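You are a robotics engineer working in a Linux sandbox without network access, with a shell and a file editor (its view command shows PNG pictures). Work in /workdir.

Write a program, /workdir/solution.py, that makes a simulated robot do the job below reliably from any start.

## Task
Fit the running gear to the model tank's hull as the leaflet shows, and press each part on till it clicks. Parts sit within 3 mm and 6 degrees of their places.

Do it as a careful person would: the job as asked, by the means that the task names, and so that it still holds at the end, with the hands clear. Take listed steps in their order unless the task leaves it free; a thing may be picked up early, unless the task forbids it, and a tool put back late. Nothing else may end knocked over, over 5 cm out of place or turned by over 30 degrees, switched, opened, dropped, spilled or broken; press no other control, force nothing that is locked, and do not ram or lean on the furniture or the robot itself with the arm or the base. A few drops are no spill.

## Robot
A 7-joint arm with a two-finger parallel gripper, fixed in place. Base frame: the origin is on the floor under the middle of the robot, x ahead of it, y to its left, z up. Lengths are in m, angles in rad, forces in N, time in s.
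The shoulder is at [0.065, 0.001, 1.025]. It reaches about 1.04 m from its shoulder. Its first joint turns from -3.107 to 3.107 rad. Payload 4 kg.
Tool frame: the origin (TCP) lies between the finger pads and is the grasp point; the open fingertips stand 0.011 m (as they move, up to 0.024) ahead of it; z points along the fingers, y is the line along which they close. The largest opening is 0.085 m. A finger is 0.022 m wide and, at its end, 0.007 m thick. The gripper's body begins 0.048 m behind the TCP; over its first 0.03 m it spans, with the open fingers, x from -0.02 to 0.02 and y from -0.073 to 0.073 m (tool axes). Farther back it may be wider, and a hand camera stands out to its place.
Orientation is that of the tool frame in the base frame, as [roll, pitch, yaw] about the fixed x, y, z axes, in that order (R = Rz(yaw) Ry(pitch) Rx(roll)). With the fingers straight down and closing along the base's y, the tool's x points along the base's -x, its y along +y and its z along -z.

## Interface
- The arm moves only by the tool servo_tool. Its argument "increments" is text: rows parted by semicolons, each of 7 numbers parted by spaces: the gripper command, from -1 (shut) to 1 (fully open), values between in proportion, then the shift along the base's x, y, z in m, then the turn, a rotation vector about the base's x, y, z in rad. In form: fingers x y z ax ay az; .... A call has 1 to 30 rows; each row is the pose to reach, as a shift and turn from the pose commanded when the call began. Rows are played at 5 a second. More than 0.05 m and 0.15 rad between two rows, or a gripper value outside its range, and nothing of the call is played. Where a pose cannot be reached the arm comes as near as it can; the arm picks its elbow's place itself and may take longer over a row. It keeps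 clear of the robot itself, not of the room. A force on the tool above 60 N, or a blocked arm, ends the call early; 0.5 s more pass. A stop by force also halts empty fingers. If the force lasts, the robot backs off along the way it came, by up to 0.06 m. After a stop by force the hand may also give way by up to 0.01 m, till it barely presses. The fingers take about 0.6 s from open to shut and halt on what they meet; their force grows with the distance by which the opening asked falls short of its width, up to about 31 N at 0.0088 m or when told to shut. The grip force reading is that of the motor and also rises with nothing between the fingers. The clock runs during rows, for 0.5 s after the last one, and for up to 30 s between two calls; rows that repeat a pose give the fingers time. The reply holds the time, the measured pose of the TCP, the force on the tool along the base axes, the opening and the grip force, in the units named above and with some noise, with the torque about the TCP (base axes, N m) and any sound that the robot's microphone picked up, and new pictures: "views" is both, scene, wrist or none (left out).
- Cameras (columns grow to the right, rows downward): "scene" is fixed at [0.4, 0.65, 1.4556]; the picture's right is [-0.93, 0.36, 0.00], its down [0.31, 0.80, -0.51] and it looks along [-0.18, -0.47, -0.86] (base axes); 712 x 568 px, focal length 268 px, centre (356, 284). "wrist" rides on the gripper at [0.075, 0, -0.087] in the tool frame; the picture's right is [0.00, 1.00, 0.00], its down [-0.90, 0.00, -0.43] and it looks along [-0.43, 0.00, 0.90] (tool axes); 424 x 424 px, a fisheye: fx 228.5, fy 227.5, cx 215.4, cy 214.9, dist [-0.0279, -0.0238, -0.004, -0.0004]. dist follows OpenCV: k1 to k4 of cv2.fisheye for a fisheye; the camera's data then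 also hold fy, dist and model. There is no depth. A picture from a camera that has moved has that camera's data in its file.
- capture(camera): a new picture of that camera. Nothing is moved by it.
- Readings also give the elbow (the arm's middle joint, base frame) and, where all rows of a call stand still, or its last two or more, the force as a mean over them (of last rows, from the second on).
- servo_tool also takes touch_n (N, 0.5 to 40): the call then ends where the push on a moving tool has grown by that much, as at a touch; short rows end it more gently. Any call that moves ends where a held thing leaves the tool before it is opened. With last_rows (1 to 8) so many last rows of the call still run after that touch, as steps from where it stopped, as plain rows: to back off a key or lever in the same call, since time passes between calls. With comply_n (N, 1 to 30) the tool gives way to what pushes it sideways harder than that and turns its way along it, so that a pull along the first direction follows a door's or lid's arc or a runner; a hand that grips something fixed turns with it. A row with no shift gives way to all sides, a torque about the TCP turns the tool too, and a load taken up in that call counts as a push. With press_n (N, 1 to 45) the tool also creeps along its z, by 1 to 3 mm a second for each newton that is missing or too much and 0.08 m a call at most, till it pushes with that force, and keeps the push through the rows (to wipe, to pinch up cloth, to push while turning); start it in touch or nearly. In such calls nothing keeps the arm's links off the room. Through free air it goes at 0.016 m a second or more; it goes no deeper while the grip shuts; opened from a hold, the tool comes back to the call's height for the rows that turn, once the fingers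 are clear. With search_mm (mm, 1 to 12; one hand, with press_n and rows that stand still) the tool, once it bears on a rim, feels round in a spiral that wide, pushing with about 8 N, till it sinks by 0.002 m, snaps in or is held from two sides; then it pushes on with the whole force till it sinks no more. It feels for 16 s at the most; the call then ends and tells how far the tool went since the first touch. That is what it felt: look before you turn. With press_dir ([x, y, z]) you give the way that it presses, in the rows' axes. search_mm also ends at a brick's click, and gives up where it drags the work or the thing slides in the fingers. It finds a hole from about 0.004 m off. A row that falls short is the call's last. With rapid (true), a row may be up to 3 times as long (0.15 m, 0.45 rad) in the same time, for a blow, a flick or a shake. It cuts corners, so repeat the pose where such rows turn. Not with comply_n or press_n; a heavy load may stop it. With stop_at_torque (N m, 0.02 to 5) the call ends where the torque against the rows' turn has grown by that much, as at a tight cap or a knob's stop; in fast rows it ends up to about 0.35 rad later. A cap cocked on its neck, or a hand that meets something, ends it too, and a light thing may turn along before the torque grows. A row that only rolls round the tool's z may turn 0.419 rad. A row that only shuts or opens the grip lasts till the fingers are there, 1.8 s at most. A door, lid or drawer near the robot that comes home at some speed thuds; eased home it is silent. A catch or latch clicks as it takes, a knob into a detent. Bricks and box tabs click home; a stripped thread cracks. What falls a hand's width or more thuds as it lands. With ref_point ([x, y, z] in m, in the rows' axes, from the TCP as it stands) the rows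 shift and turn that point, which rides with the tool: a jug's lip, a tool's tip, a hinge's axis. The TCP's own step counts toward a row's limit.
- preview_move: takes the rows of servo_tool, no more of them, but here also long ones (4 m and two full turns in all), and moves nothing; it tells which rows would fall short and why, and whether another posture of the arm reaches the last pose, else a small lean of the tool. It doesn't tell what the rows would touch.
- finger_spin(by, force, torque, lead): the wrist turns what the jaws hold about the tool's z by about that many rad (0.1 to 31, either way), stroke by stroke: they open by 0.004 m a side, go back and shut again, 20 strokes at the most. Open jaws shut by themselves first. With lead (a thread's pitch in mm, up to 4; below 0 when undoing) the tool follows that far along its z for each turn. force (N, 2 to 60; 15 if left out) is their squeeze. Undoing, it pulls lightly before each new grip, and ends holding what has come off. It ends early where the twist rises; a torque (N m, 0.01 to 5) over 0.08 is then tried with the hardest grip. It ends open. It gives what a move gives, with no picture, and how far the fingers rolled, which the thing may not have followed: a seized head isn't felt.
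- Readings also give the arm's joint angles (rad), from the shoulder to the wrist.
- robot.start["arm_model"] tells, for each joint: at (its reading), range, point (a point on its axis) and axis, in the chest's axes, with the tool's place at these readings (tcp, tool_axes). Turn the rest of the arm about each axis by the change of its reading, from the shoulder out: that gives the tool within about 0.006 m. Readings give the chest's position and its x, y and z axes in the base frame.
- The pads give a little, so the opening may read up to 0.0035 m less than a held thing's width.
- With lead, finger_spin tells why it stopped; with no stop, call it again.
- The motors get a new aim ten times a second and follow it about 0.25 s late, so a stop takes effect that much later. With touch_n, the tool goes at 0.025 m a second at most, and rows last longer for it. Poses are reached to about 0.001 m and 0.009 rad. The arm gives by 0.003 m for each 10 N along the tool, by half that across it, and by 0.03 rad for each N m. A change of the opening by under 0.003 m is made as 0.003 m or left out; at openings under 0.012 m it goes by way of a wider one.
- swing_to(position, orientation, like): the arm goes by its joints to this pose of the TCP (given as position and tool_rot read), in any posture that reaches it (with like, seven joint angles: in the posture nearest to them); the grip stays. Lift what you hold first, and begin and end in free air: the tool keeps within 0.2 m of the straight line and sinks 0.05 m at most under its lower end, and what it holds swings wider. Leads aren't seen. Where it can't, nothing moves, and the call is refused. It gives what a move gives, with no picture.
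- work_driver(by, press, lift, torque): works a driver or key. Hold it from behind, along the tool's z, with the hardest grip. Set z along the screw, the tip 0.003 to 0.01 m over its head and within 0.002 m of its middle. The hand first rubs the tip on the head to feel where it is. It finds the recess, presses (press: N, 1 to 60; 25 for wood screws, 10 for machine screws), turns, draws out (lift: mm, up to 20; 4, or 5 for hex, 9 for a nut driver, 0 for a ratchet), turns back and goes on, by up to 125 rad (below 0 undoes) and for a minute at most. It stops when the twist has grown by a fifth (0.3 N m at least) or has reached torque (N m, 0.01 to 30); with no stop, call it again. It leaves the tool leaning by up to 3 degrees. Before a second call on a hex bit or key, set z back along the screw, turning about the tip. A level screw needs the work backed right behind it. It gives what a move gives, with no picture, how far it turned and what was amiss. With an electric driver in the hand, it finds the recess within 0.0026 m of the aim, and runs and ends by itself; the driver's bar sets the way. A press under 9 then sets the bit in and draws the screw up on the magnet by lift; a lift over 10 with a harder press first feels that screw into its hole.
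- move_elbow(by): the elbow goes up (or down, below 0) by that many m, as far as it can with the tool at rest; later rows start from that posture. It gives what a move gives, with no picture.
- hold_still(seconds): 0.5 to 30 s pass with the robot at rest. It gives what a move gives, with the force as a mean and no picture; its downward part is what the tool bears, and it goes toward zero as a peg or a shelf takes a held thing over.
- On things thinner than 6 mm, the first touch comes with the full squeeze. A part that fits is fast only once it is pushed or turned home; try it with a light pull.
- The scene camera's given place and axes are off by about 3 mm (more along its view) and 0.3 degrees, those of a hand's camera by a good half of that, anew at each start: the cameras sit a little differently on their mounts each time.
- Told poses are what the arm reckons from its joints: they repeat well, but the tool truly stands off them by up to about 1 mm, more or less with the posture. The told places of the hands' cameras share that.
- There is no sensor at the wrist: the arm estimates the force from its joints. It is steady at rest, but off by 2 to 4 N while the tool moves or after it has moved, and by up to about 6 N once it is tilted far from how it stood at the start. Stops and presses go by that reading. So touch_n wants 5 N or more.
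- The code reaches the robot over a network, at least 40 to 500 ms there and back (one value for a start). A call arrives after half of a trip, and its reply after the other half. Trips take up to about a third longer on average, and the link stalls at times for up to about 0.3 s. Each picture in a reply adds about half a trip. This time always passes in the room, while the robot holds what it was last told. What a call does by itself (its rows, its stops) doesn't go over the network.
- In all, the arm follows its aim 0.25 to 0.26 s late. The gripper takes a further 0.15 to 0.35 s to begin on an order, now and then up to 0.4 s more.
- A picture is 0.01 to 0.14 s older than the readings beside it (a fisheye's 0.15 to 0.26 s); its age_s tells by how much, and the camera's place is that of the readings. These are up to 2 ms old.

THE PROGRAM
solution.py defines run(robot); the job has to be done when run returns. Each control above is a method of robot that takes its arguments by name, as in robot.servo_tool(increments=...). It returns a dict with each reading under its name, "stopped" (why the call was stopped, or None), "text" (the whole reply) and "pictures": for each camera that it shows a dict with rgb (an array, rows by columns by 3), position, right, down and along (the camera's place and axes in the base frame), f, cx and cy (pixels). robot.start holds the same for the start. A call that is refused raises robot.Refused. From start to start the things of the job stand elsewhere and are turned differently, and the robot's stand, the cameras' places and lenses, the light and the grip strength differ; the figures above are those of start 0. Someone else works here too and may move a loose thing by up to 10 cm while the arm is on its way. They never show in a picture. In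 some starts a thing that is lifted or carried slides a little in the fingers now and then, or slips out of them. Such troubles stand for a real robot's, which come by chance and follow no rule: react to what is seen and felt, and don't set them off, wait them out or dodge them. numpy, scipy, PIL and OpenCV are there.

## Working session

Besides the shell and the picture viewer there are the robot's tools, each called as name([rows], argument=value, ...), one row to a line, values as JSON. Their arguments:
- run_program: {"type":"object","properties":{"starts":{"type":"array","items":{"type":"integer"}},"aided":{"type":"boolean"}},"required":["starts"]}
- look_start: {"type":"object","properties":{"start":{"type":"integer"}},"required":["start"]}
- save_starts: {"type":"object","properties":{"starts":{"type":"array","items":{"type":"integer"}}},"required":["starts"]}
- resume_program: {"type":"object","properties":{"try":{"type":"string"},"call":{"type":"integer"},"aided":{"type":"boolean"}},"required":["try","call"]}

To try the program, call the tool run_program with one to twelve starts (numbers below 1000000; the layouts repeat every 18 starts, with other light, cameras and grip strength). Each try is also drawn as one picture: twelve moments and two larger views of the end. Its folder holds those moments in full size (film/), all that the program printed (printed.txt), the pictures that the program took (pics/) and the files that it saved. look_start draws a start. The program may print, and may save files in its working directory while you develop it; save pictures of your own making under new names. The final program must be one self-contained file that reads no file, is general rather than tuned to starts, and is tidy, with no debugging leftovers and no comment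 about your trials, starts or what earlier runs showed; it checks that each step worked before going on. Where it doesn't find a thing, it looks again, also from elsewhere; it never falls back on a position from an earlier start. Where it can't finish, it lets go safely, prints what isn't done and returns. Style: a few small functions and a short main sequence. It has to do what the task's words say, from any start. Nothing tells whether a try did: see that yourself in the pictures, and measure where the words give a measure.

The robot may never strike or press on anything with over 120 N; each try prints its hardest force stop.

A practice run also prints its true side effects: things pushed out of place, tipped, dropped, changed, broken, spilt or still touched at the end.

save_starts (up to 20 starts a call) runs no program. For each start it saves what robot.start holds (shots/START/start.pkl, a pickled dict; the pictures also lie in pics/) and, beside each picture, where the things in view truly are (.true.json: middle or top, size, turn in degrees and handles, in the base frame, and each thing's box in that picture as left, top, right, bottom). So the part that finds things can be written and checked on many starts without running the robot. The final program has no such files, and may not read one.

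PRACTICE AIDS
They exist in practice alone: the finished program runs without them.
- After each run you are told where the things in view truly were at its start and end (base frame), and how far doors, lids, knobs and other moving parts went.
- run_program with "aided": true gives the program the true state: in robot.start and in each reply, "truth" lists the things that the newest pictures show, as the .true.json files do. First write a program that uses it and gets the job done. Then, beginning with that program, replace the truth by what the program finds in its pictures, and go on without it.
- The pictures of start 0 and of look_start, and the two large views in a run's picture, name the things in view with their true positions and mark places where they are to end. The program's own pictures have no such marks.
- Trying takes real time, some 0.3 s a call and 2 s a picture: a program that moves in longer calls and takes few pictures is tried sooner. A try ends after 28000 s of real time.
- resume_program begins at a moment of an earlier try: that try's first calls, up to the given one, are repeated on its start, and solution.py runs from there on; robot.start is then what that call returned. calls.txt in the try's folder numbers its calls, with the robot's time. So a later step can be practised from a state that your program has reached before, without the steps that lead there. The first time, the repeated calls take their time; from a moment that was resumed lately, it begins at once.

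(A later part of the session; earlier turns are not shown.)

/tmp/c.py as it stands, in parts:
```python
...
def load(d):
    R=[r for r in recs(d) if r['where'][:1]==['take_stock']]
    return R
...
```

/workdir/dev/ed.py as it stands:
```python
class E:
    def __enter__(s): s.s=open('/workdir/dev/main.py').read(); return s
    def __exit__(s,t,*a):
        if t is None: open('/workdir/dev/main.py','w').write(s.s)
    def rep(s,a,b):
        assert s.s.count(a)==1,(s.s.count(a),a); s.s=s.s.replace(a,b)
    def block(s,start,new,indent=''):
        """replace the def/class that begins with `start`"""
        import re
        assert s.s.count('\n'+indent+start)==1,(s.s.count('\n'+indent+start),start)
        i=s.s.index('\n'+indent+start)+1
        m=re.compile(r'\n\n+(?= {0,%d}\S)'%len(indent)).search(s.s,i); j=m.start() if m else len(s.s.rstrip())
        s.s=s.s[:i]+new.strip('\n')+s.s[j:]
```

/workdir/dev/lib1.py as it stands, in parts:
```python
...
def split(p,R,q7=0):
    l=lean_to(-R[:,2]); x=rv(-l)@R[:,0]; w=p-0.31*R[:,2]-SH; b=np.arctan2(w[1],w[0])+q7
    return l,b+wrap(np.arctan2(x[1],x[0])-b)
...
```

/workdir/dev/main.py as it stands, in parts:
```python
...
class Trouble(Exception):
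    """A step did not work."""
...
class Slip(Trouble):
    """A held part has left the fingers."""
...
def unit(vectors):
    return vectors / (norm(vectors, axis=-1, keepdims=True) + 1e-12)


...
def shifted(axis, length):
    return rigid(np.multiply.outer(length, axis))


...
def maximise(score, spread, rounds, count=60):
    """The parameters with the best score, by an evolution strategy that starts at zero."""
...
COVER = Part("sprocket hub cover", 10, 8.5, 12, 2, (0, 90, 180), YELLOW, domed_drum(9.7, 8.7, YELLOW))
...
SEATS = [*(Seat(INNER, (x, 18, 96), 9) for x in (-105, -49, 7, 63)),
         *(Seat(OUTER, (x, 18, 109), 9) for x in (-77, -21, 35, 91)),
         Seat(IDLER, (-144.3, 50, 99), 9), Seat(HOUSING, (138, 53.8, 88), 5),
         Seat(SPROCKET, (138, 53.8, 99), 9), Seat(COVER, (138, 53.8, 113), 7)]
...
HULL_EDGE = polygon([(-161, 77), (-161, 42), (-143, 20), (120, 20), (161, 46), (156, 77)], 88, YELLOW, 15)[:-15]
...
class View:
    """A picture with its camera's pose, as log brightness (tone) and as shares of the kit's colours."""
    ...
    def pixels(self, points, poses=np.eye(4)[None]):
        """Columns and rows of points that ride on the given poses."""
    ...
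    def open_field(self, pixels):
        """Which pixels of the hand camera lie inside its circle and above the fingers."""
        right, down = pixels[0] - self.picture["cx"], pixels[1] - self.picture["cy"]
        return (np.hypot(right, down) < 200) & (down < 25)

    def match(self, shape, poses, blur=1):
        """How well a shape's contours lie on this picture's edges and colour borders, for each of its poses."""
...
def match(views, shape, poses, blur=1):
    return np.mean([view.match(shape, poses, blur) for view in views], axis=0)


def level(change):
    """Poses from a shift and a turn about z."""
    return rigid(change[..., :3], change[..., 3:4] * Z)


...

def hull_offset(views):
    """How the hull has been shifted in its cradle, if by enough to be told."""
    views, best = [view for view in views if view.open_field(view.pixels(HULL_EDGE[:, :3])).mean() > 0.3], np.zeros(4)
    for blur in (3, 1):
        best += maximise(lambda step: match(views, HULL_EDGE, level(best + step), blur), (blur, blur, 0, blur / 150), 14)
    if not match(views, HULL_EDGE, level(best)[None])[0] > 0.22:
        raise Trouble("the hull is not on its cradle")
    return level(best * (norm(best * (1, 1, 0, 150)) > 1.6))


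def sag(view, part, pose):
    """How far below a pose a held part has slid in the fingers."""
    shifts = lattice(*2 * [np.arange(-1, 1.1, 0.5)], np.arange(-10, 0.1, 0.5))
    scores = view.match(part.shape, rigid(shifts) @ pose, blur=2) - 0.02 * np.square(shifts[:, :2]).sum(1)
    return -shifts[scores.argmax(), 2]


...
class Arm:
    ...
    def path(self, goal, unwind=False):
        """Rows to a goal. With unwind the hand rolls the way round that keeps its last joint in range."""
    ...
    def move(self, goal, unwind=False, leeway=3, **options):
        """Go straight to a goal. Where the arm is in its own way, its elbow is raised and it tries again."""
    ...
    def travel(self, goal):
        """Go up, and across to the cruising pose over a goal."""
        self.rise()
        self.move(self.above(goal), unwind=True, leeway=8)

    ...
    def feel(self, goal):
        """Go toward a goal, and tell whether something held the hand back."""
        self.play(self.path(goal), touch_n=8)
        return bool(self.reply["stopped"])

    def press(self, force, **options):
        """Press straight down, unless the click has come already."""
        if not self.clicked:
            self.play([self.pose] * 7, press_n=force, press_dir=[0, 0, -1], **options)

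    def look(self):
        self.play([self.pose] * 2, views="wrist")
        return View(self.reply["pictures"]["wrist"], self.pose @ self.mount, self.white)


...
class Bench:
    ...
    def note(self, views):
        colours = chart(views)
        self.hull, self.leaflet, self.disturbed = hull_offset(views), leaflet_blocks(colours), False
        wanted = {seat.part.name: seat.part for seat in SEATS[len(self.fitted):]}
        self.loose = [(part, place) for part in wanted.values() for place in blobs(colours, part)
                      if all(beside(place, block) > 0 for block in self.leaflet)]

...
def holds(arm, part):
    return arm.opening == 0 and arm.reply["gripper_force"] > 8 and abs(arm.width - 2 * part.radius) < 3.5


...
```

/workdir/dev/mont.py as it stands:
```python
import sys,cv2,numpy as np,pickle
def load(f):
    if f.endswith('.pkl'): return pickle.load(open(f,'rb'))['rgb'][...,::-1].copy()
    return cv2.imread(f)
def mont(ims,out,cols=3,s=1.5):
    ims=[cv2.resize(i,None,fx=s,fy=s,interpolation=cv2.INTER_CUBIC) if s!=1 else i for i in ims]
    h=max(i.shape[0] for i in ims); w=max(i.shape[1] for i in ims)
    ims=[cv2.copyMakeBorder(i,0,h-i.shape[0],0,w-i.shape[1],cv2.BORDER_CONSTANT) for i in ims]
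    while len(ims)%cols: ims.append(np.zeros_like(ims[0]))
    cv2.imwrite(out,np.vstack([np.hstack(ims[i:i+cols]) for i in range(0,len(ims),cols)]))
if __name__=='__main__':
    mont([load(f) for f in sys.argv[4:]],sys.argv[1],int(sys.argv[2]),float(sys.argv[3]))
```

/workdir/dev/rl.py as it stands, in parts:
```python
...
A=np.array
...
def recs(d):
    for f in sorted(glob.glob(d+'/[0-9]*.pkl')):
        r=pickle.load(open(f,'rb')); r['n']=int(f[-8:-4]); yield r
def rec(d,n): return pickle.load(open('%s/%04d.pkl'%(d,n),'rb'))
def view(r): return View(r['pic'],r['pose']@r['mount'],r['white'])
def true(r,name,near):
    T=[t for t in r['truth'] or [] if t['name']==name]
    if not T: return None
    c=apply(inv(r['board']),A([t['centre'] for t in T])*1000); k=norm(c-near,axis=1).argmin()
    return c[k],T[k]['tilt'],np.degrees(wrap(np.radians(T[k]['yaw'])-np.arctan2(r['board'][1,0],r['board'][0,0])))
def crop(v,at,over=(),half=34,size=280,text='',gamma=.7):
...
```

```bash
cd /workdir && cp dev/main.py dev/main_v7.py; for s in 12 15; do echo "== $s"; grep -E "^(recognise|DROPPED|pick|lay_down|fit|perch|.*TROUBLE|press_home)" runs/020_start$s/log.txt | grep -A20 "DROPPED 11" | cut -c1-150; done; echo == 19;  grep -E "^(recognise|DROPPED|pick|lay_down|fit|perch|.*TROUBLE|press_home)" runs/020_start19/log.txt | grep -A10 "DROPPED 7" | cut -c1-150;  echo == 0;  grep -E "^(recognise|DROPPED|pick|lay_down|fit|perch|.*TROUBLE|press_home)" runs/020_start0/log.txt | grep -A16 "DROPPED 4" | cut -c1-150
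cat > /tmp/a.py <<'EOF'
from rl import *
ims=[]
for d in sorted(glob.glob('runs/020_*')):
    R=[r for r in recs(d) if r['where'] and 'pick:sprocket' in r['where']]
    for i,r in enumerate(R):
        if r['where'][-1]=='pick:sprocket':
            t=true(r,COVER.name,(r['pose']@shifted(Z,45))[:3,3])
            if t and t[1]>150:
                ims+=[crop(view(q),t[0],half=22,size=160,text='%s #%d t%d'%(d[14:],q['n'],t[1])) for q in R[i-3:i+1]]; break
mont(ims,'v/cov.png',8,1)
EOF
dev/py /tmp/a.py
```

```text
== 12
DROPPED 11
recognise (3.1) sprocket hub cover [194.5  22.9   6.1] t1>-78 h90 s0.63 TRUE [194.1  23.1   6.6] t0 yaw-137
pick (4.7) hold [ 0.3  0.  27.7] t9>-1 h-140
press_home (0.0) False
lay_down (0.1) None
recognise (3.2) sprocket hub cover [259.3  38.1   6.1] t0>-75 h90 s0.64 TRUE [259.1  39.    6.6] t0 yaw-24
pick (3.8) hold [-0.   0.  26.8] t0>125 h-100
press_home (0.0) False
lay_down (0.1) None
recognise (3.6) sprocket hub cover [257.9  40.2   6.1] t1>62 h-90 s0.64 TRUE [258.1  40.    6.6] t0 yaw84
pick (4.3) hold [ 0.5  0.  27.1] t0>54 h-120
press_home (0.0) True
fit (16.8) None
== 15
DROPPED 11
recognise (2.6) sprocket hub cover [188.3 -26.9   6.1] t1>-132 h80 s0.68 TRUE [188.4 -25.9   6.5] t0 yaw96
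pick (4.1) hold [-0.   0.  27.1] t0>129 h0
press_home (0.1) False
perch (2.4) [-30.   18.  122.2]
recognise (1.9) sprocket hub cover [-32.   17.9 117.1] t70>1 h-33 s0.51 TRUE [160.   92.9   6.5] t180 yaw16
recognise (3.3) sprocket hub cover [74.8 87.4 14.4] t16>-173 h-90 s0.42 TRUE [160.   92.9   6.5] t180 yaw16
pick TROUBLE there is no room to grip it
recognise (3.4) sprocket hub cover [75.  86.2 14.6] t17>173 h-91 s0.44 TRUE [160.   92.9   6.5] t180 yaw16
pick TROUBLE there is no room to grip it
perch (2.3) [-30.   18.  122.2]
recognise (2.5) sprocket hub cover [-32.1  17.6 117.1] t69>0 h-31 s0.51 TRUE [160.   92.9   6.5] t180 yaw16
perch (3.2) [-132.    42.    98.2]
recognise (2.3) sprocket hub cover [-143.3   44.2  108.7] t38>114 h68 s0.50 TRUE [160.   92.9   6.5] t180 yaw16
pick TROUBLE it is nowhere in sight
perch (2.4) [-30.   18.  122.2]
recognise (2.2) sprocket hub cover [-31.8  17.9 116.4] t68>-3 h0 s0.51 TRUE [160.   92.9   6.5] t180 yaw16
recognise (3.0) sprocket hub cover [-38.8 -82.2  13. ] t0>116 h-90 s0.41 TRUE [160.   92.9   6.5] t180 yaw16
pick TROUBLE the fingers missed it
recognise (2.9) sprocket hub cover [-95.1  89.7  14.5] t16>155 h45 s0.44 TRUE [160.   92.9   6.5] t180 yaw16
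pick TROUBLE there is no room to grip it
== 19
DROPPED 7
perch (2.7) [-78.   24.  105.5]
recognise (2.7) outer road wheel [-78.1  18.1 115.8] t1>150 h45 s0.61 TRUE [-77.3  18.3 116.9] t0 yaw14
perch (3.2) [ 33.   27.  123.5]
recognise (2.9) outer road wheel [ 34.   18.1 116.7] t3>1 h-90 s0.62 TRUE [ 35.1  17.5 116.9] t0 yaw-72
pick TROUBLE it is nowhere in sight
perch (2.8) [-78.   24.  105.5]
recognise (2.9) outer road wheel [-77.9  18.3 115.9] t2>153 h45 s0.61 TRUE [-77.3  18.3 116.9] t0 yaw14
perch (3.6) [ 33.   27.  123.5]
recognise (3.4) outer road wheel [ 33.9  17.9 116.7] t3>18 h45 s0.62 TRUE [ 35.1  17.5 116.9] t0 yaw-72
pick TROUBLE it is nowhere in sight
== 0
DROPPED 4
perch (3.1) [  9.   24.  111.5]
recognise (3.2) outer road wheel [  6.2  17.8 102.7] t1>156 h-133 s0.50 TRUE [-32.   47.  108.3] t37 yaw-68
recognise (4.1) outer road wheel [279.9 -95.4   8. ] t0>74 h-90 s0.65 TRUE [279.8 -95.4   8.3] t0 yaw-75
pick (12.1) hold [ 0.8  0.  24.3] t0>111 h80
press_home (0.0) True
fit (14.3) None
recognise (4.2) outer road wheel [214.5 106.5   8. ] t0>-58 h45 s0.60 TRUE [214.9 106.9   8.3] t0 yaw-140
pick (4.8) hold [ 0.5  0.  24.6] t0>-82 h40
press_home (0.0) False
lay_down (0.1) None
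recognise (4.1) outer road wheel [ -90.  -110.1    8. ] t0>89 h180 s0.64 TRUE [ -90.1 -110.     8.3] t0 yaw-20
pick (4.6) hold [ 0.3  0.  24.1] t0>141 h20
put_on TROUBLE it does not find its pin
lay_down (0.1) None
recognise (4.0) outer road wheel [ -90.4 -109.7    8. ] t0>56 h-135 s0.64 TRUE [ -90.8 -109.3    8.3] t0 yaw160
pick (4.5) hold [-0.2  0.  25. ] t0>-70 h130
```

View /workdir/v/cov.png

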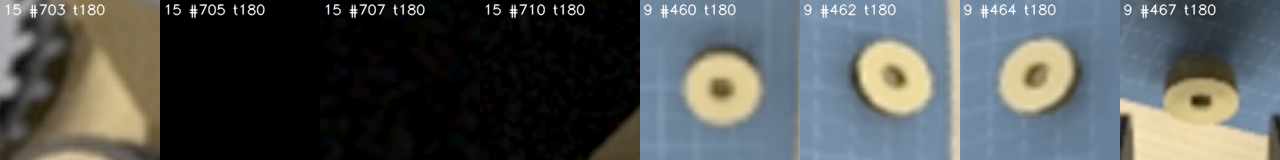

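```bash
cd /workdir && for s in 020_start12 020_start15 020_start10; do echo "== $s"; n=$(grep -n "press_home (0..) False" runs/$s/log.txt | head -1 | cut -d: -f1); sed -n "$((n-22)),$((n))p" runs/$s/log.txt | sed 's/  */ /g; s/; the commanded.*got//; s/press_n press_dir/PRESS/' | cut -c1-150; done; for s in 020_start12 017_start66 017_start56; do echo "== $s"; tail -12 runs/$s/log.txt | sed 's/  */ /g; s/; the commanded.*got//; s/press_n press_dir/PRESS/' | cut -c1-150; done
```

```text
== 020_start12
 #504 1134s servo [139. 62.7 159.9] t9>76 h76 w20.0/33 f[1.3 0.8 1. ] q [-1.1 1.5 -0.5]
 #505 1136s servo [139. 62.7 160.3] t9>76 h76 w20.0/34 f[1.2 0.9 0.8] views q [-1.1 1.5 -0.5]
sag (0.0) 1.5
 #506 1138s servo [138.5 63. 147.3] t9>76 h76 w20.0/34 f[1.2 1.1 1.1] touch_n stopped in row 1: the force on the tool changed by as much as was asked 
 #507 1140s servo [138.6 63.1 147.3] t9>77 h76 w20.0/34 f[-0.7 1. 11.8] PRESS q [-1.1 1.5 -0.5]
 #508 1155s servo [138. 76.6 141.9] t8>77 h76 w20.0/34 f[ 3.2 3.4 11.3] PRESS search_mm [0.0135, 0.0007, -0.0053] q [-1. 1.4 -0.5]
put_on (0.1) None
 #509 1157s servo [137.3 74.8 139.2] t8>78 h76 w20.0/34 f[-4. 4. 22.8] PRESS q [-1. 1.4 -0.5]
 #510 1160s servo [137.6 74.8 139.4] t8>78 h76 w28.0/0 f[0.6 1.2 0.6] q [-1. 1.4 -0.5]
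 #511 1161s servo [139.1 73.1 152.6] t8>78 h76 w28.0/0 f[ 0.4 -0.2 0.3] q [-1. 1.5 -0.5]
 #512 1162s servo [137.6 74.5 165.2] t8>78 h76 w28.0/0 f[ 0.9 -0.4 -0.1] q [-1. 1.5 -0.5]
 #513 1163s servo [137. 73.4 165.6] t0>63 h76 w0.0/28 f[0.7 0. 1.1] q [-1.1 1.3 -0.5]
 #514 1165s servo [137.4 73.6 149.6] t0>167 h77 w0.0/24 f[-0.4 1.1 5.4] touch_n q [-1.1 1.3 -0.6]
 #515 1167s servo [137.2 73.8 149.1] t0>-158 h77 w0.0/24 f[-3.8 1.2 23.6] PRESS q [-1.1 1.2 -0.6]
 #516 1169s servo [136.8 74.2 148.4] t0>-162 h77 w0.0/24 f[-6.8 1. 36.3] PRESS q [-1.1 1.2 -0.6]
 #517 1170s servo [137.4 74.1 149.1] t0>-142 h77 w0.0/24 f[0.2 0.5 8.2] q [-1.1 1.2 -0.6]
 #518 1171s servo [136.9 72.7 162.4] t0>-156 h77 w0.0/27 f[-0.4 -0.3 0. ] q [-1.1 1.3 -0.6]
push_from_above (0.0) None
 #519 1173s servo [136.5 73.1 162.7] t0>-156 h77 w28.0/0 f[-0.2 0.1 0.1] q [-1.1 1.3 -0.6]
 #520 1175s servo [137.9 76.3 142. ] t8>75 h76 w28.0/0 f[ 0. -0.2 0.4] touch_n q [-1. 1.4 -0.5]
 #521 1176s servo [138.3 76.8 140.9] t8>76 h76 w20.0/34 f[ 0. -0.8 0.5] q [-1. 1.4 -0.5]
 #522 1178s servo [137.8 77. 154.2] t8>77 h77 w20.0/34 f[ 0.8 0.9 -0.2] touch_n q [-1. 1.5 -0.5]
press_home (0.0) False
== 020_start15
 #538 1122s servo [138.2 66. 164.1] t0>-2 h88 w19.6/39 f[-1.1 0.9 -1. ] q [-0.2 1.3 -0. ]
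 #539 1123s servo [137.9 66.8 159.4] t0>-24 h88 w19.6/38 f[-0.2 -0.2 -0.4] q [-0.2 1.3 -0. ]
 #540 1124s servo [138. 66.7 159.8] t0>-24 h88 w19.6/39 f[-0.2 0.2 -0.5] views q [-0.2 1.3 -0. ]
sag (0.0) 3.0
 #541 1126s servo [138. 67.1 149.2] t1>-109 h88 w0.0/31 f[-1.7 0.6 -0.6] touch_n stopped in row 1: the force on the tool changed by as much as was ask
 #542 1128s servo [137.6 66.9 142.7] t1>-102 h88 w0.0/29 f[-3.7 -2.6 12.8] PRESS q [-0.2 1.2 -0. ]
put_on (0.1) None
 #543 1130s servo [137.6 66.9 142.6] t1>-100 h88 w0.0/30 f[-5.2 -3.4 22.4] PRESS q [-0.2 1.2 -0. ]
 #544 1132s servo [137.5 66.5 143. ] t0>-105 h88 w8.1/0 f[-1.2 1. -0.6] q [-0.2 1.2 -0. ]
 #545 1133s servo [137.9 66.3 149.3] t1>-102 h88 w8.1/0 f[-1.4 0.6 -2.3] q [-0.2 1.2 -0. ]
 #546 1134s servo [137.5 66.6 164.6] t0>-105 h88 w8.1/0 f[ 0.2 -0.4 0.1] q [-0.2 1.3 -0. ]
 #547 1136s servo [137.5 66.8 165. ] t0>52 h88 w0.0/31 f[-0.6 0.3 -0.1] q [-0.2 1.3 -0. ]
 #548 1137s servo [138.2 67.1 148.6] t0>149 h88 w0.0/31 f[-1.8 0. -0.2] touch_n q [-0.2 1.2 -0. ]
 #549 1139s servo [137.7 68.4 137.1] t0>-140 h88 w0.0/29 f[-5.2 -3.1 24.3] PRESS q [-0.2 1.2 -0. ]
 #550 1141s servo [137.7 68.5 137.1] t1>-139 h88 w0.0/29 f[-6.9 -6.1 35.5] PRESS q [-0.2 1.2 -0. ]
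 #551 1142s servo [138. 68.4 139. ] t0>-162 h88 w0.0/31 f[1.4 1.8 0.8] q [-0.2 1.2 -0. ]
 #552 1143s servo [137.8 67.4 166.5] t1>-102 h88 w0.0/31 f[-1.6 0.3 -0.9] q [-0.2 1.3 -0. ]
push_from_above (0.0) None
 #553 1144s servo [138. 67.4 166.8] t1>-102 h88 w28.1/0 f[-1.9 0.2 -1. ] q [-0.2 1.3 -0. ]
 #554 1146s servo [136.9 66.9 141.9] t1>-102 h88 w28.1/0 f[-1.7 0.5 0.4] touch_n q [-0.2 1.2 -0. ]
 #555 1148s servo [137.1 66.7 143.2] t1>-102 h88 w0.0/31 f[-0.4 0.1 2.1] q [-0.2 1.2 -0. ]
 #556 1149s servo [137.5 67. 154.6] t1>-102 h88 w0.0/31 f[-0.9 -0.3 -0.6] touch_n q [-0.2 1.2 -0. ]
press_home (0.1) False
== 020_start10
 #564 1214s servo [140. 62.4 158.7] t12>73 h71 w20.0/34 f[-0.4 -0.4 0. ] views q [-0.3 1.6 -0.4]
sag (0.0) 0.5
 #565 1216s servo [139.4 62.5 146. ] t12>71 h71 w20.0/33 f[0. 0. 1.4] touch_n stopped in row 1: the force on the tool changed by as much as was asked 
 #566 1218s servo [139.7 63.8 144. ] t12>70 h71 w20.0/33 f[-0.5 -0.5 11.1] PRESS q [-0.3 1.6 -0.4]
put_on (0.1) None
 #567 1220s servo [140. 64.4 140.2] t11>70 h71 w20.0/32 f[-0.7 -1.5 20.3] PRESS q [-0.3 1.6 -0.4]
 #568 1222s servo [140.3 65.3 139.8] t12>70 h71 w28.9/0 f[0. 0.1 0.2] q [-0.3 1.6 -0.4]
 #569 1223s servo [138.8 62.9 151.1] t12>71 h71 w28.9/0 f[ 0.6 -0.1 -0.5] q [-0.3 1.6 -0.4]
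 #570 1224s servo [140.6 65.1 164.9] t12>70 h71 w28.9/0 f[ 0.1 0.1 -0.5] q [-0.3 1.6 -0.4]
 #571 1225s servo [138.6 59.8 164.9] t0>-170 h71 w0.0/26 f[1.5 0.8 0.6] q [-0.2 1.3 -0.5]
 #572 1226s servo [138.3 59.4 154.3] t0>-151 h71 w0.0/24 f[-0.7 -0.2 6.2] touch_n q [-0.2 1.2 -0.5]
 #573 1229s servo [137.1 60. 153.7] t1>-118 h71 w0.0/23 f[-5.5 -4.9 23.8] PRESS q [-0.2 1.2 -0.5]
 #574 1231s servo [136.5 60.1 153.4] t1>-92 h71 w0.0/23 f[-7.5 -5.7 36.8] PRESS q [-0.2 1.2 -0.5]
 #575 1232s servo [136.7 60. 153.6] t1>-84 h71 w0.0/24 f[-2.9 -1. 18.9] q [-0.2 1.2 -0.5]
 #576 1233s servo [137.8 59.9 154. ] t1>-87 h71 w0.0/24 f[ 0.1 -0.2 3.5] q [-0.2 1.2 -0.5]
 #577 1234s move_ [137.6 59.9 154.2] t1>-87 h71 w0.0/23 f[ 0.1 -0.1 3.8] by q [-0.2 1.2 -0.5]
 #578 1235s servo [136.7 59.7 162.1] t1>-97 h71 w0.0/27 f[ 0.1 -0.5 -1.4] q [-0.2 1.2 -0.5]
push_from_above (0.0) None
 #579 1237s servo [136.7 59.8 163. ] t1>-97 h71 w28.1/0 f[ 0. -0.6 -1.2] q [-0.2 1.2 -0.5]
 #580 1238s servo [139. 63.7 143.6] t12>70 h71 w28.1/0 f[ 0. -0.5 0.1] touch_n q [-0.2 1.6 -0.4]
 #581 1240s servo [139.2 63.7 143.3] t12>70 h71 w20.3/32 f[-0.2 -0.4 0.2] q [-0.2 1.6 -0.4]
 #582 1241s servo [140. 63.9 156.3] t12>70 h71 w20.3/32 f[0.3 0. 0. ] touch_n q [-0.2 1.6 -0.4]
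press_home (0.1) False
== 020_start12
sag (0.0) -0.0
 #579 1307s servo [137.2 59.2 145.9] t0>-135 h-69 w20.0/34 f[0.1 1.1 0.9] touch_n stopped in row 1: the force on the tool changed by as much as was as
 #580 1309s servo [137.4 59.3 145.9] t0>-128 h-69 w20.0/34 f[-3.1 1.8 12.5] PRESS q [ 0. 1. -2.5]
 #581 1318s servo [136.9 55.4 141.4] t2>-112 h-69 w20.0/34 f[-0.3 1.4 3.7] PRESS search_mm stopped in row 7: it sank and bears again, or is held from 
put_on (0.1) None
 #582 1320s servo [136.8 55.3 139.9] t3>-110 h-69 w20.0/34 f[-5.7 3. 23.3] PRESS snap q [ 0. 0.9 -2.5]
 #583 1322s servo [136.8 55.2 139.8] t3>-109 h-69 w28.4/0 f[0.3 1.3 0.9] q [ 0. 0.9 -2.5]
press_home (0.0) True
fit (16.8) None
 #584 1323s servo [137.1 55.1 153.8] t2>-112 h-69 w28.8/0 f[-0.1 1. 0.7] q [ 0. 1. -2.5]
 #585 1324s servo [136.9 55.3 164.4] t3>-108 h-69 w28.4/0 f[ 0.4 1.5 -0.4] q [ 0. 1. -2.5]
 #586 1325s servo [136.4 56.1 224.9] t3>-108 h-69 w28.4/0 f[-0.4 0.6 0. ] q [ 0. 1.1 -2.5]
== 017_start66
 #311 583s servo [142.9 53.3 157.8] t3>1 h-0 w19.5/23 f[0.9 0. 1.4] q [ 0.5 1.1 -0.9]
 #312 584s servo [142.9 53.3 157.8] t3>0 h-0 w19.5/23 f[0.9 0.1 1.5] views q [ 0.5 1.1 -0.9]
sag (0.0) -0.0
 #313 586s servo [142.7 54.1 141. ] t3>-4 h-0 w19.5/23 f[0.7 0.3 0.3] touch_n stopped in row 1: the force on the tool changed by as much as was asked 
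put_on (0.1) None
 #314 588s servo [143.1 54.5 137.4] t3>-9 h-0 w19.5/23 f[-2.8 2. 18.8] PRESS snap q [ 0.5 1. -0.9]
 #315 590s servo [143.1 54.4 137.5] t3>-9 h-0 w27.9/0 f[ 0.4 1.2 -0.5] q [ 0.5 1. -0.9]
press_home (0.0) None
fit (2.3) None
 #316 590s servo [143.1 54.2 155.3] t3>-11 h-0 w27.9/0 f[4.7 0.2 0. ] q [ 0.5 1.1 -0.9]
 #317 592s servo [143.4 54. 164.9] t3>-2 h-0 w27.9/0 f[ 1.2 -0.6 -0.3] q [ 0.5 1.1 -1. ]
 #318 593s servo [143.5 54.2 224.9] t3>-4 h-0 w27.9/0 f[ 1.6 -0.1 -0.7] q [ 0.5 1.3 -1. ]
== 017_start56
 #292 554s servo [138.2 53.6 159.2] t0>90 h-0 w19.6/25 f[1.3 0.5 1. ] q [ 0.7 1.4 -1.1]
 #293 555s servo [138.3 53.5 158.8] t0>119 h-0 w19.6/25 f[ 1.2 -0.4 1.3] views q [ 0.7 1.4 -1.1]
sag (0.0) -0.0
 #294 557s servo [137.7 54.4 141.1] t0>-18 h-0 w19.6/25 f[0.9 0.7 2.4] touch_n q [ 0.6 1.4 -1.1]
put_on (0.1) None
 #295 559s servo [137.5 54.5 139.9] t1>-77 h-0 w19.6/25 f[-1.9 1.8 21.4] PRESS snap q [ 0.6 1.4 -1.1]
 #296 560s servo [137.4 54.4 139.8] t1>-69 h-0 w28.1/0 f[1. 0.8 2.1] q [ 0.6 1.4 -1.1]
press_home (0.0) None
fit (2.1) None
 #297 561s servo [138.1 53.4 150.9] t0>-119 h-0 w28.1/0 f[0.4 0.8 1.1] q [ 0.6 1.4 -1.1]
 #298 562s servo [137.6 55. 164.6] t1>-59 h-1 w28.1/0 f[ 0.4 -1.2 1. ] q [ 0.6 1.4 -1.1]
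 #299 563s servo [137.6 54.7 225.3] t1>-66 h-0 w28.1/0 f[-0.3 0.5 -0.8] q [ 0.7 1.6 -1.1]
```

```bash
cd /workdir && for d in runs/01[579]_* runs/020_*; do awk -v d=$(basename $d) '/^fit /{k++} /^hull_offset/{s=$0; sub(/hull_offset \([0-9.]*\) /,"",s); gsub(/ +/," ",s); if (s !~ /\[ ?-?0\. -?0\. -?0\.\]/) print d, "fitted", k+0, s}' $d/log.txt; done | uniq -c | cut -c1-100 | awk 'NR<=50'; echo; cat runs/01[579]_*/log.txt runs/020_*/log.txt | grep -c ^hull_offset
cat > /tmp/a.py <<'EOF'
from rl import *
for d in sorted(glob.glob('runs/00[89]_*')+glob.glob('runs/01[5789]_*')+glob.glob('runs/020_*')):
    H=[];B=[]
    for f in sorted(glob.glob(d+'/[0-9]*.pkl'))[::6]:
        r=pickle.load(open(f,'rb'))
        for t in r.get('truth') or []:
            if t['name']=='tank hull': H.append([*np.array(t['centre'])*1000,t['yaw']])
            if t['name']=='tank project board': B.append([*np.array(t['centre'])*1000,t['yaw']])
    if H and B and max(np.ptp(H,axis=0).max(),np.ptp(B,axis=0).max())>0.6: print(d,np.ptp(H,axis=0),np.ptp(B,axis=0))
EOF
dev/py /tmp/a.py
```

```text
      1 015_start40 fitted 7 [0.9 1.4 0. ] t0>0 h0
      1 017_start50 fitted 10 [-0.4 1.1 0. ] t0>0 h1
      1 019_start1 fitted 8 [-1.8 2.1 0. ] t0>0 h-0
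      1 019_start16 fitted 1 [1.1 1. 0. ] t0>0 h0
      1 019_start17 fitted 10 [0.4 1.4 0. ] t0>0 h1
      1 019_start17 fitted 11 [ 6.6 19.8 0. ] t0>0 h9
      1 019_start17 fitted 11 [ 7.5 19.5 0. ] t0>0 h9
      1 019_start17 fitted 11 [0.6 6.6 0. ] t0>0 h1
      1 019_start17 fitted 11 [ 7.8 18.7 0. ] t0>0 h9
      1 019_start17 fitted 11 [ 4.8 16.5 0. ] t0>0 h7
      1 019_start17 fitted 11 [0.2 7.6 0. ] t0>0 h1
      1 019_start17 fitted 11 [ 7.8 19.8 0. ] t0>0 h10
      1 019_start17 fitted 11 [0.7 5.7 0. ] t0>0 h2
      1 019_start17 fitted 11 [ 7.6 19.1 0. ] t0>0 h9
      1 019_start17 fitted 11 [ 6.1 20. 0. ] t0>0 h9
      1 019_start17 fitted 11 [0.9 4.4 0. ] t0>0 h2
      1 019_start17 fitted 11 [ 7.1 19.5 0. ] t0>0 h9
      1 019_start3 fitted 9 [-1.5 0.7 0. ] t0>0 h0
      1 019_start3 fitted 9 [-1.6 0.5 0. ] t0>0 h0
      1 019_start4 fitted 8 [0.4 1.5 0. ] t0>0 h0
      1 019_start4 fitted 8 [-0.2 1.8 0. ] t0>0 h0
      1 019_start4 fitted 8 [-0.9 1.6 0. ] t0>0 h-0
      1 019_start4 fitted 8 [0.7 1.4 0. ] t0>0 h0
      1 019_start6 fitted 5 [1. 1. 0.] t0>0 h0
      1 019_start6 fitted 9 [0.4 1.7 0. ] t0>0 h0
      1 019_start6 fitted 9 [-1. 1.8 0. ] t0>0 h-0
      1 019_start6 fitted 9 [-1.4 1.8 0. ] t0>0 h-0
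      1 019_start6 fitted 9 [-1.1 1.6 0. ] t0>0 h-0
      1 019_start8 fitted 0 [0.9 0.8 0. ] t0>0 h0
      1 019_start8 fitted 6 [1.4 1.1 0. ] t0>0 h1
      1 019_start8 fitted 7 [1.3 1.2 0. ] t0>0 h1
      1 019_start8 fitted 7 [-0.2 1.6 0. ] t0>0 h-0
      1 019_start8 fitted 7 [1.1 1.1 0. ] t0>0 h0
      1 019_start8 fitted 7 [0.9 1.4 0. ] t0>0 h0
      1 019_start8 fitted 7 [-0. 1.5 0. ] t0>0 h-0
      1 019_start8 fitted 7 [1.2 1.6 0. ] t0>0 h0
      1 019_start8 fitted 7 [1.2 1.2 0. ] t0>0 h0
      1 019_start8 fitted 7 [-0.4 1.9 0. ] t0>0 h-0
      1 019_start8 fitted 7 [0.7 1.1 0. ] t0>0 h0
      1 019_start8 fitted 7 [0.7 1.5 0. ] t0>0 h0
      1 019_start8 fitted 7 [-0.3 1.8 0. ] t0>0 h-0
      1 019_start8 fitted 7 [0.9 0.8 0. ] t0>0 h0
      1 019_start8 fitted 7 [-0.4 1.4 0. ] t0>0 h-0
      1 019_start8 fitted 7 [1. 0.9 0. ] t0>0 h1
      1 019_start8 fitted 7 [-0.1 1.4 0. ] t0>0 h-0
      1 020_start0 fitted 8 [0.5 1.5 0. ] t0>0 h0
      1 020_start0 fitted 10 [0.3 1.8 0. ] t0>0 h1
      1 020_start1 fitted 9 [-1.8 0.8 0. ] t0>0 h0
      1 020_start10 fitted 9 [-1.6 1.1 0. ] t0>0 h-0
      1 020_start10 fitted 10 [0.4 0.6 0. ] t0>0 h1

327
runs/008_start10 [1. 0. 0. 0.] [0. 1. 0. 0.]
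runs/008_start11 [0. 0. 0. 0.] [0. 1. 0. 0.]
runs/008_start12 [2. 0. 0. 1.] [0. 0. 0. 0.]
runs/008_start13 [1. 0. 0. 0.] [0. 0. 0. 0.]
runs/008_start14 [0. 1. 0. 0.] [0. 0. 0. 0.]
runs/008_start2 [2. 1. 0. 1.] [0. 0. 0. 0.]
runs/008_start3 [1. 1. 0. 0.] [0. 0. 0. 0.]
runs/008_start4 [1. 1. 0. 0.] [0. 0. 0. 0.]
runs/008_start6 [0. 1. 0. 0.] [0. 0. 0. 0.]
runs/008_start9 [1. 0. 0. 0.] [0. 0. 0. 0.]
runs/009_start23 [1. 1. 0. 0.] [0. 0. 0. 0.]
runs/009_start3 [1. 1. 0. 0.] [0. 0. 0. 0.]
runs/009_start31 [1. 0. 0. 0.] [0. 0. 0. 0.]
runs/009_start33 [34. 34.  1.  7.] [47. 85.  0.  8.]
runs/015_start40 [1. 1. 0. 0.] [0. 0. 0. 0.]
runs/015_start41 [1. 1. 0. 0.] [0. 0. 0. 0.]
runs/015_start46 [1. 0. 0. 0.] [0. 1. 0. 0.]
runs/015_start51 [0. 1. 0. 0.] [0. 0. 0. 0.]
runs/015_start53 [1. 1. 0. 0.] [0. 0. 0. 0.]
runs/017_start50 [1. 1. 0. 0.] [0. 0. 0. 0.]
runs/017_start57 [1. 1. 0. 0.] [0. 0. 0. 0.]
runs/017_start64 [1. 0. 0. 0.] [0. 0. 0. 0.]
runs/017_start67 [1. 0. 0. 0.] [0. 0. 0. 0.]
runs/017_start68 [0. 1. 0. 0.] [0. 0. 0. 0.]
runs/018_start13 [1. 0. 0. 0.] [0. 0. 0. 0.]
runs/018_start17 [1. 0. 0. 0.] [0. 0. 0. 0.]
runs/018_start3 [1. 1. 0. 0.] [0. 0. 0. 0.]
runs/018_start4 [1. 1. 0. 0.] [0. 0. 0. 0.]
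runs/018_start5 [1. 1. 0. 0.] [0. 0. 0. 0.]
runs/019_start0 [1. 1. 0. 0.] [0. 0. 0. 0.]
runs/019_start1 [0. 1. 0. 0.] [0. 1. 0. 0.]
runs/019_start13 [1. 0. 0. 0.] [0. 0. 0. 0.]
runs/019_start16 [1. 0. 0. 0.] [0. 0. 0. 0.]
runs/019_start17 [1. 1. 0. 0.] [0. 0. 0. 0.]
runs/019_start2 [1. 0. 0. 0.] [1. 0. 0. 0.]
runs/019_start3 [1. 1. 0. 0.] [0. 0. 0. 0.]
runs/019_start4 [0. 1. 0. 0.] [0. 0. 0. 0.]
runs/019_start9 [0. 1. 0. 0.] [0. 0. 0. 0.]
runs/020_start0 [1. 1. 0. 0.] [0. 0. 0. 0.]
runs/020_start1 [0. 0. 0. 0.] [0. 1. 0. 0.]
runs/020_start10 [1. 0. 0. 0.] [0. 1. 0. 0.]
runs/020_start11 [0. 0. 0. 0.] [0. 1. 0. 0.]
runs/020_start14 [1. 1. 0. 0.] [0. 0. 0. 0.]
runs/020_start15 [0. 1. 0. 0.] [0. 0. 0. 0.]
runs/020_start7 [0. 0. 0. 0.] [0. 1. 0. 0.]
```

```bash
cd /workdir && cat > /tmp/e.py <<'EOF'
from ed import E
with E() as e:
    e.block('def hull_offset(','''
def tank_outline(fitted):
    """The contours of the hull and of the parts on it, less what these hide."""
    shape = HULL_EDGE
    for part, place, _ in fitted:
        offset = place - shape[:, :3]
        seen = norm(offset[:, :2], axis=1) > part.radius + 0.5 * (offset[:, 2] + part.wall)
        shape = np.vstack([shape[seen], part.shape[::2] + np.pad(place, (0, 11))])
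    return shape


def hull_offset(views, fitted):
    """How the hull has been shifted in its cradle, if by enough to be told."""
    shape, best = tank_outline(fitted), np.zeros(4)
    seen = [(view, shape[view.open_field(view.pixels(shape[:, :3]))[0]]) for view in views]
    count = sum(len(piece) for _, piece in seen)

    def score(blur, start, step):
        return sum(len(piece) / count * view.match(piece, level(start + step), blur) for view, piece in seen if len(piece))

    for blur in (2, 1):
        best += maximise(partial(score, blur, best), (blur, blur, 0, blur / 150), 14)
    return best, score(1, best, np.zeros((1, 4)))[0]
''')
    e.rep("hull_offset(views), leaflet","hull_offset(views, self.fitted), leaflet")
EOF
dev/py /tmp/e.py; cat > dev/t_hull.py <<'EOF'
from rl import *
import collections,time,os
def surveys():
    if os.path.exists('/tmp/surveys.pk'): return pickle.load(open('/tmp/surveys.pk','rb'))
    out=[]
    for d in sorted(glob.glob('runs/01[579]_*')+glob.glob('runs/020_*')):
        k=0; V=[]; cnt=collections.Counter(); first=True
        for l in open(d+'/log.txt'):
            if l.startswith('fit '): k+=1
            if l.startswith('   #') and ' views ' in l: V.append(int(l.split()[0][1:]))
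            if l.startswith('recognise') or l.startswith('find_board') or l.startswith('sag') or l.startswith('shows'): V=[]
            if l.startswith('hull_offset'):
                cnt[k,len(V)]+=1
                if cnt[k,len(V)]==1 or (cnt[k,len(V)]==2 and k==0): out.append((d,k,V,first))
                V=[]; first=False
    pickle.dump(out,open('/tmp/surveys.pk','wb')); return out
def views_of(d,V):
    last=pickle.load(open(sorted(glob.glob(d+'/[0-9]*.pkl'))[-1],'rb')); R=[rec(d,n) for n in V]
    return [View(r['pic'],inv(last['board'])@r['board']@r['pose']@last['mount'],r['white']) for r in R]
if __name__=='__main__':
    res=collections.defaultdict(list)
    for d,k,V,first in surveys():
        b,s=hull_offset(views_of(d,V),SEATS[:k]); res[k].append([b[0],b[1],b[3]*150,norm(b*(1,1,0,150)),s*10])
    for k in sorted(res):
        a=A(res[k]); print(k,len(a),'mean',a.mean(0),'sd',a.std(0),'max norm %.1f min s %.2f'%(a[:,3].max(),a[:,4].min()/10))
EOF
time dev/py dev/t_hull.py
```

```text
0 54 mean [0.  0.6 0.2 0.7 5.8] sd [0.3 0.2 0.2 0.2 0.3] max norm 1.2 min s 0.46
1 9 mean [0.1 0.4 0.4 0.7 6.2] sd [0.3 0.1 0.1 0.1 0.4] max norm 0.9 min s 0.52
2 3 mean [-0.1  0.4  0.1  0.6  6.3] sd [0.3 0.2 0.  0.1 0.2] max norm 0.7 min s 0.62
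3 6 mean [-0.   0.4  0.2  0.6  6.5] sd [0.2 0.1 0.2 0.1 0.3] max norm 0.8 min s 0.60
4 7 mean [ 0.   0.4 -0.   0.4  6.3] sd [0.1 0.1 0.1 0.1 0.3] max norm 0.6 min s 0.59
5 5 mean [0.2 0.4 0.2 0.5 6.4] sd [0.2 0.1 0.1 0.1 0.3] max norm 0.7 min s 0.60
6 7 mean [-0.   0.5  0.1  0.6  6.4] sd [0.2 0.1 0.2 0.1 0.1] max norm 0.7 min s 0.62
7 13 mean [0.  0.5 0.1 0.6 6. ] sd [0.3 0.2 0.2 0.2 0.1] max norm 1.0 min s 0.58
8 14 mean [-0.   0.5 -0.   0.5  6.1] sd [0.2 0.2 0.1 0.2 0.2] max norm 0.9 min s 0.57
9 14 mean [-0.2  0.4  0.1  0.5  6. ] sd [0.3 0.2 0.2 0.2 0.2] max norm 0.9 min s 0.56
10 11 mean [-0.   0.5  0.1  0.6  5.9] sd [0.3 0.2 0.2 0.2 0.2] max norm 1.0 min s 0.55
11 10 mean [-0.1  0.4  0.   0.6  5.8] sd [0.3 0.2 0.2 0.2 0.2] max norm 0.8 min s 0.54
real	1m42.533s
user	1m38.341s
sys	0m3.654s
```

```bash
cd /workdir && cat > /tmp/a.py <<'EOF'
from t_hull import *
rng=np.random.default_rng(1)
for mag in (3,6,10,30):
    out=[]
    for d,k,V,first in surveys()[::11]:
        vs=views_of(d,V); c=unit(rng.standard_normal(4)*(1,1,0,1))*mag/(1,1,1,150)
        for v in vs: v.pose=level(c)@v.pose
        b,s=hull_offset(vs,SEATS[:k]); out.append('%d:%.0f/%.2f'%(k,norm((b-c)*(1,1,0,150)),s))
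    print(mag,*out)
EOF
dev/py /tmp/a.py
```

```text
3 0:1/0.59 0:1/0.58 10:1/0.60 0:1/0.62 0:1/0.57 6:1/0.62 5:1/0.65 1:1/0.61 0:1/0.59 9:1/0.60 11:1/0.54 8:0/0.60 0:1/0.60 5:0/0.68
6 0:1/0.59 0:1/0.58 10:1/0.60 0:1/0.62 0:1/0.57 6:1/0.62 5:1/0.65 1:1/0.60 0:1/0.59 9:1/0.60 11:1/0.54 8:0/0.60 0:1/0.60 5:0/0.68
10 0:1/0.59 0:1/0.59 10:1/0.60 0:1/0.60 0:1/0.57 6:1/0.62 5:1/0.65 1:1/0.61 0:1/0.59 9:1/0.60 11:1/0.54 8:0/0.59 0:1/0.60 5:0/0.68
30 0:27/0.20 0:38/0.20 10:0/0.61 0:31/0.19 0:26/0.18 6:1/0.63 5:1/0.65 1:1/0.60 0:18/0.31 9:1/0.60 11:1/0.54 8:0/0.60 0:31/0.21 5:39/0.24
```

```bash
cd /workdir && cat > /tmp/e.py <<'EOF'
from ed import E
with E() as e:
    e.block('def hull_offset(','''
def hull_offset(views, fitted):
    """How the hull has been shifted in its cradle, if by enough to be told."""
    shape, best = tank_outline(fitted), np.zeros(4)
    pieces = [shape[view.open_field(view.pixels(shape[:, :3]))[0]] for view in views]

    def score(blur, start, step):
        sums = [len(piece) * view.match(piece, level(start + step), blur)
                for view, piece in zip(views, pieces) if len(piece)]
        return sum(sums) / sum(map(len, pieces))

    for blur in (2, 1):
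        best += maximise(partial(score, blur, best), (blur, blur, 0, blur / 150), 14)
    if score(1, best[None], 0)[0] < 0.35:
        raise Trouble("the hull is not on its cradle")
    return level(best * (norm(best * (1, 1, 0, 150)) > 1.6))
''')
    e.block('def put_on(','''
def check_grip(arm, part):
    if not holds(arm, part):
        raise Slip("it has slipped out")


def put_on(arm, seat, hold, goal):
    """Carry a held part to its pin and slide it on, feeling round for the pin if it does not enter at once."""
    arm.travel(goal)
    arm.move(shifted(Z, seat.pin + 12) @ goal)
    view = arm.look()
    check_grip(arm, seat.part)
    goal = shifted(Z, sag(view, seat.part, arm.pose @ hold)) @ goal
    arm.feel(goal)
    for options in ({}, {"search_mm": 4}):
        check_grip(arm, seat.part)
        if (arm.pose - goal)[2, 3] > 3.8:
            arm.press(12, **options)
    miss = (arm.pose - goal)[:3, 3]
    if (miss[2] > 3.8 or norm(miss[:2]) > 7) and not arm.clicked:
        raise Trouble("it does not find its pin")
''')
EOF
dev/py /tmp/e.py; cat > /tmp/a.py <<'EOF'
import glob,re,collections,numpy as np
np.set_printoptions(suppress=True,precision=2,linewidth=200)
num=lambda s:np.array([float(x) for x in s.split()])
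R=collections.defaultdict(list)
for d in sorted(glob.glob('/workdir/runs/01[579]_*')+glob.glob('/workdir/runs/020_*')):
    for l in open(d+'/log.txt'):
        m=re.match(r'recognise \S+ (\w+).*?\[(.*?)\].* s([\d.]+)(?: TRUE \[(.*?)\])?',l)
        if m: part=m[1]; ok=m[4] is not None and np.linalg.norm(num(m[2])-num(m[4]))<8; stage=0; aloft=num(m[2])[2]>60
        m=re.match(r'shows \S+ (\w+).* s(-?[\d.]+) (-?[\d.]+)',l)
        if m and not aloft:
            R[part,min(stage,1),ok].append(float(m[2] if stage==0 else m[3])); stage+=1
for k in sorted(R):
    a=np.sort(R[k]); print(k,len(a),a[:12] if k[2] else a[-10:])
EOF
python /tmp/a.py
```

```text
('drive', 0, np.False_) 12 [0.31 0.31 0.31 0.32 0.32 0.32 0.33 0.33 0.37 0.39]
('drive', 0, np.True_) 61 [0.38 0.42 0.43 0.43 0.43 0.43 0.43 0.44 0.45 0.46 0.46 0.47]
('drive', 1, np.False_) 4 [0.37 0.38 0.39 0.41]
('drive', 1, np.True_) 62 [0.45 0.47 0.48 0.49 0.49 0.51 0.51 0.53 0.54 0.54 0.55 0.57]
('final', 0, np.False_) 7 [0.54 0.55 0.55 0.57 0.59 0.61 0.63]
('final', 0, np.True_) 82 [0.5  0.5  0.51 0.51 0.51 0.51 0.55 0.57 0.59 0.59 0.6  0.6 ]
('final', 1, np.False_) 6 [0.57 0.6  0.74 0.79 0.82 0.87]
('final', 1, np.True_) 68 [0.13 0.56 0.64 0.64 0.65 0.66 0.66 0.68 0.68 0.68 0.7  0.71]
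('idler', 0, np.False_) 19 [0.28 0.3  0.35 0.46 0.47 0.47 0.48 0.49 0.49 0.51]
('idler', 0, np.True_) 69 [0.52 0.56 0.56 0.56 0.57 0.57 0.57 0.58 0.58 0.59 0.59 0.59]
('idler', 1, np.False_) 3 [0.23 0.34 0.38]
('idler', 1, np.True_) 70 [0.16 0.21 0.22 0.67 0.67 0.68 0.68 0.68 0.69 0.69 0.7  0.7 ]
('inner', 0, np.True_) 221 [0.58 0.58 0.59 0.59 0.6  0.6  0.6  0.6  0.61 0.61 0.61 0.61]
('inner', 1, np.True_) 208 [0.36 0.4  0.43 0.52 0.54 0.73 0.75 0.76 0.76 0.76 0.77 0.77]
('outer', 0, np.False_) 1 [0.47]
('outer', 0, np.True_) 205 [0.57 0.58 0.58 0.58 0.58 0.59 0.59 0.59 0.6  0.6  0.6  0.61]
('outer', 1, np.False_) 2 [0.58 0.59]
('outer', 1, np.True_) 208 [0.14 0.14 0.15 0.16 0.17 0.18 0.36 0.69 0.7  0.72 0.72 0.73]
('sprocket', 0, np.False_) 10 [0.39 0.41 0.41 0.42 0.42 0.43 0.43 0.44 0.44 0.44]
('sprocket', 0, np.True_) 53 [0.61 0.61 0.63 0.63 0.63 0.64 0.64 0.64 0.64 0.64 0.64 0.64]
('sprocket', 1, np.False_) 1 [0.62]
('sprocket', 1, np.True_) 55 [0.64 0.78 0.79 0.8  0.88 0.9  0.9  0.92 0.93 0.93 0.93 0.95]
```

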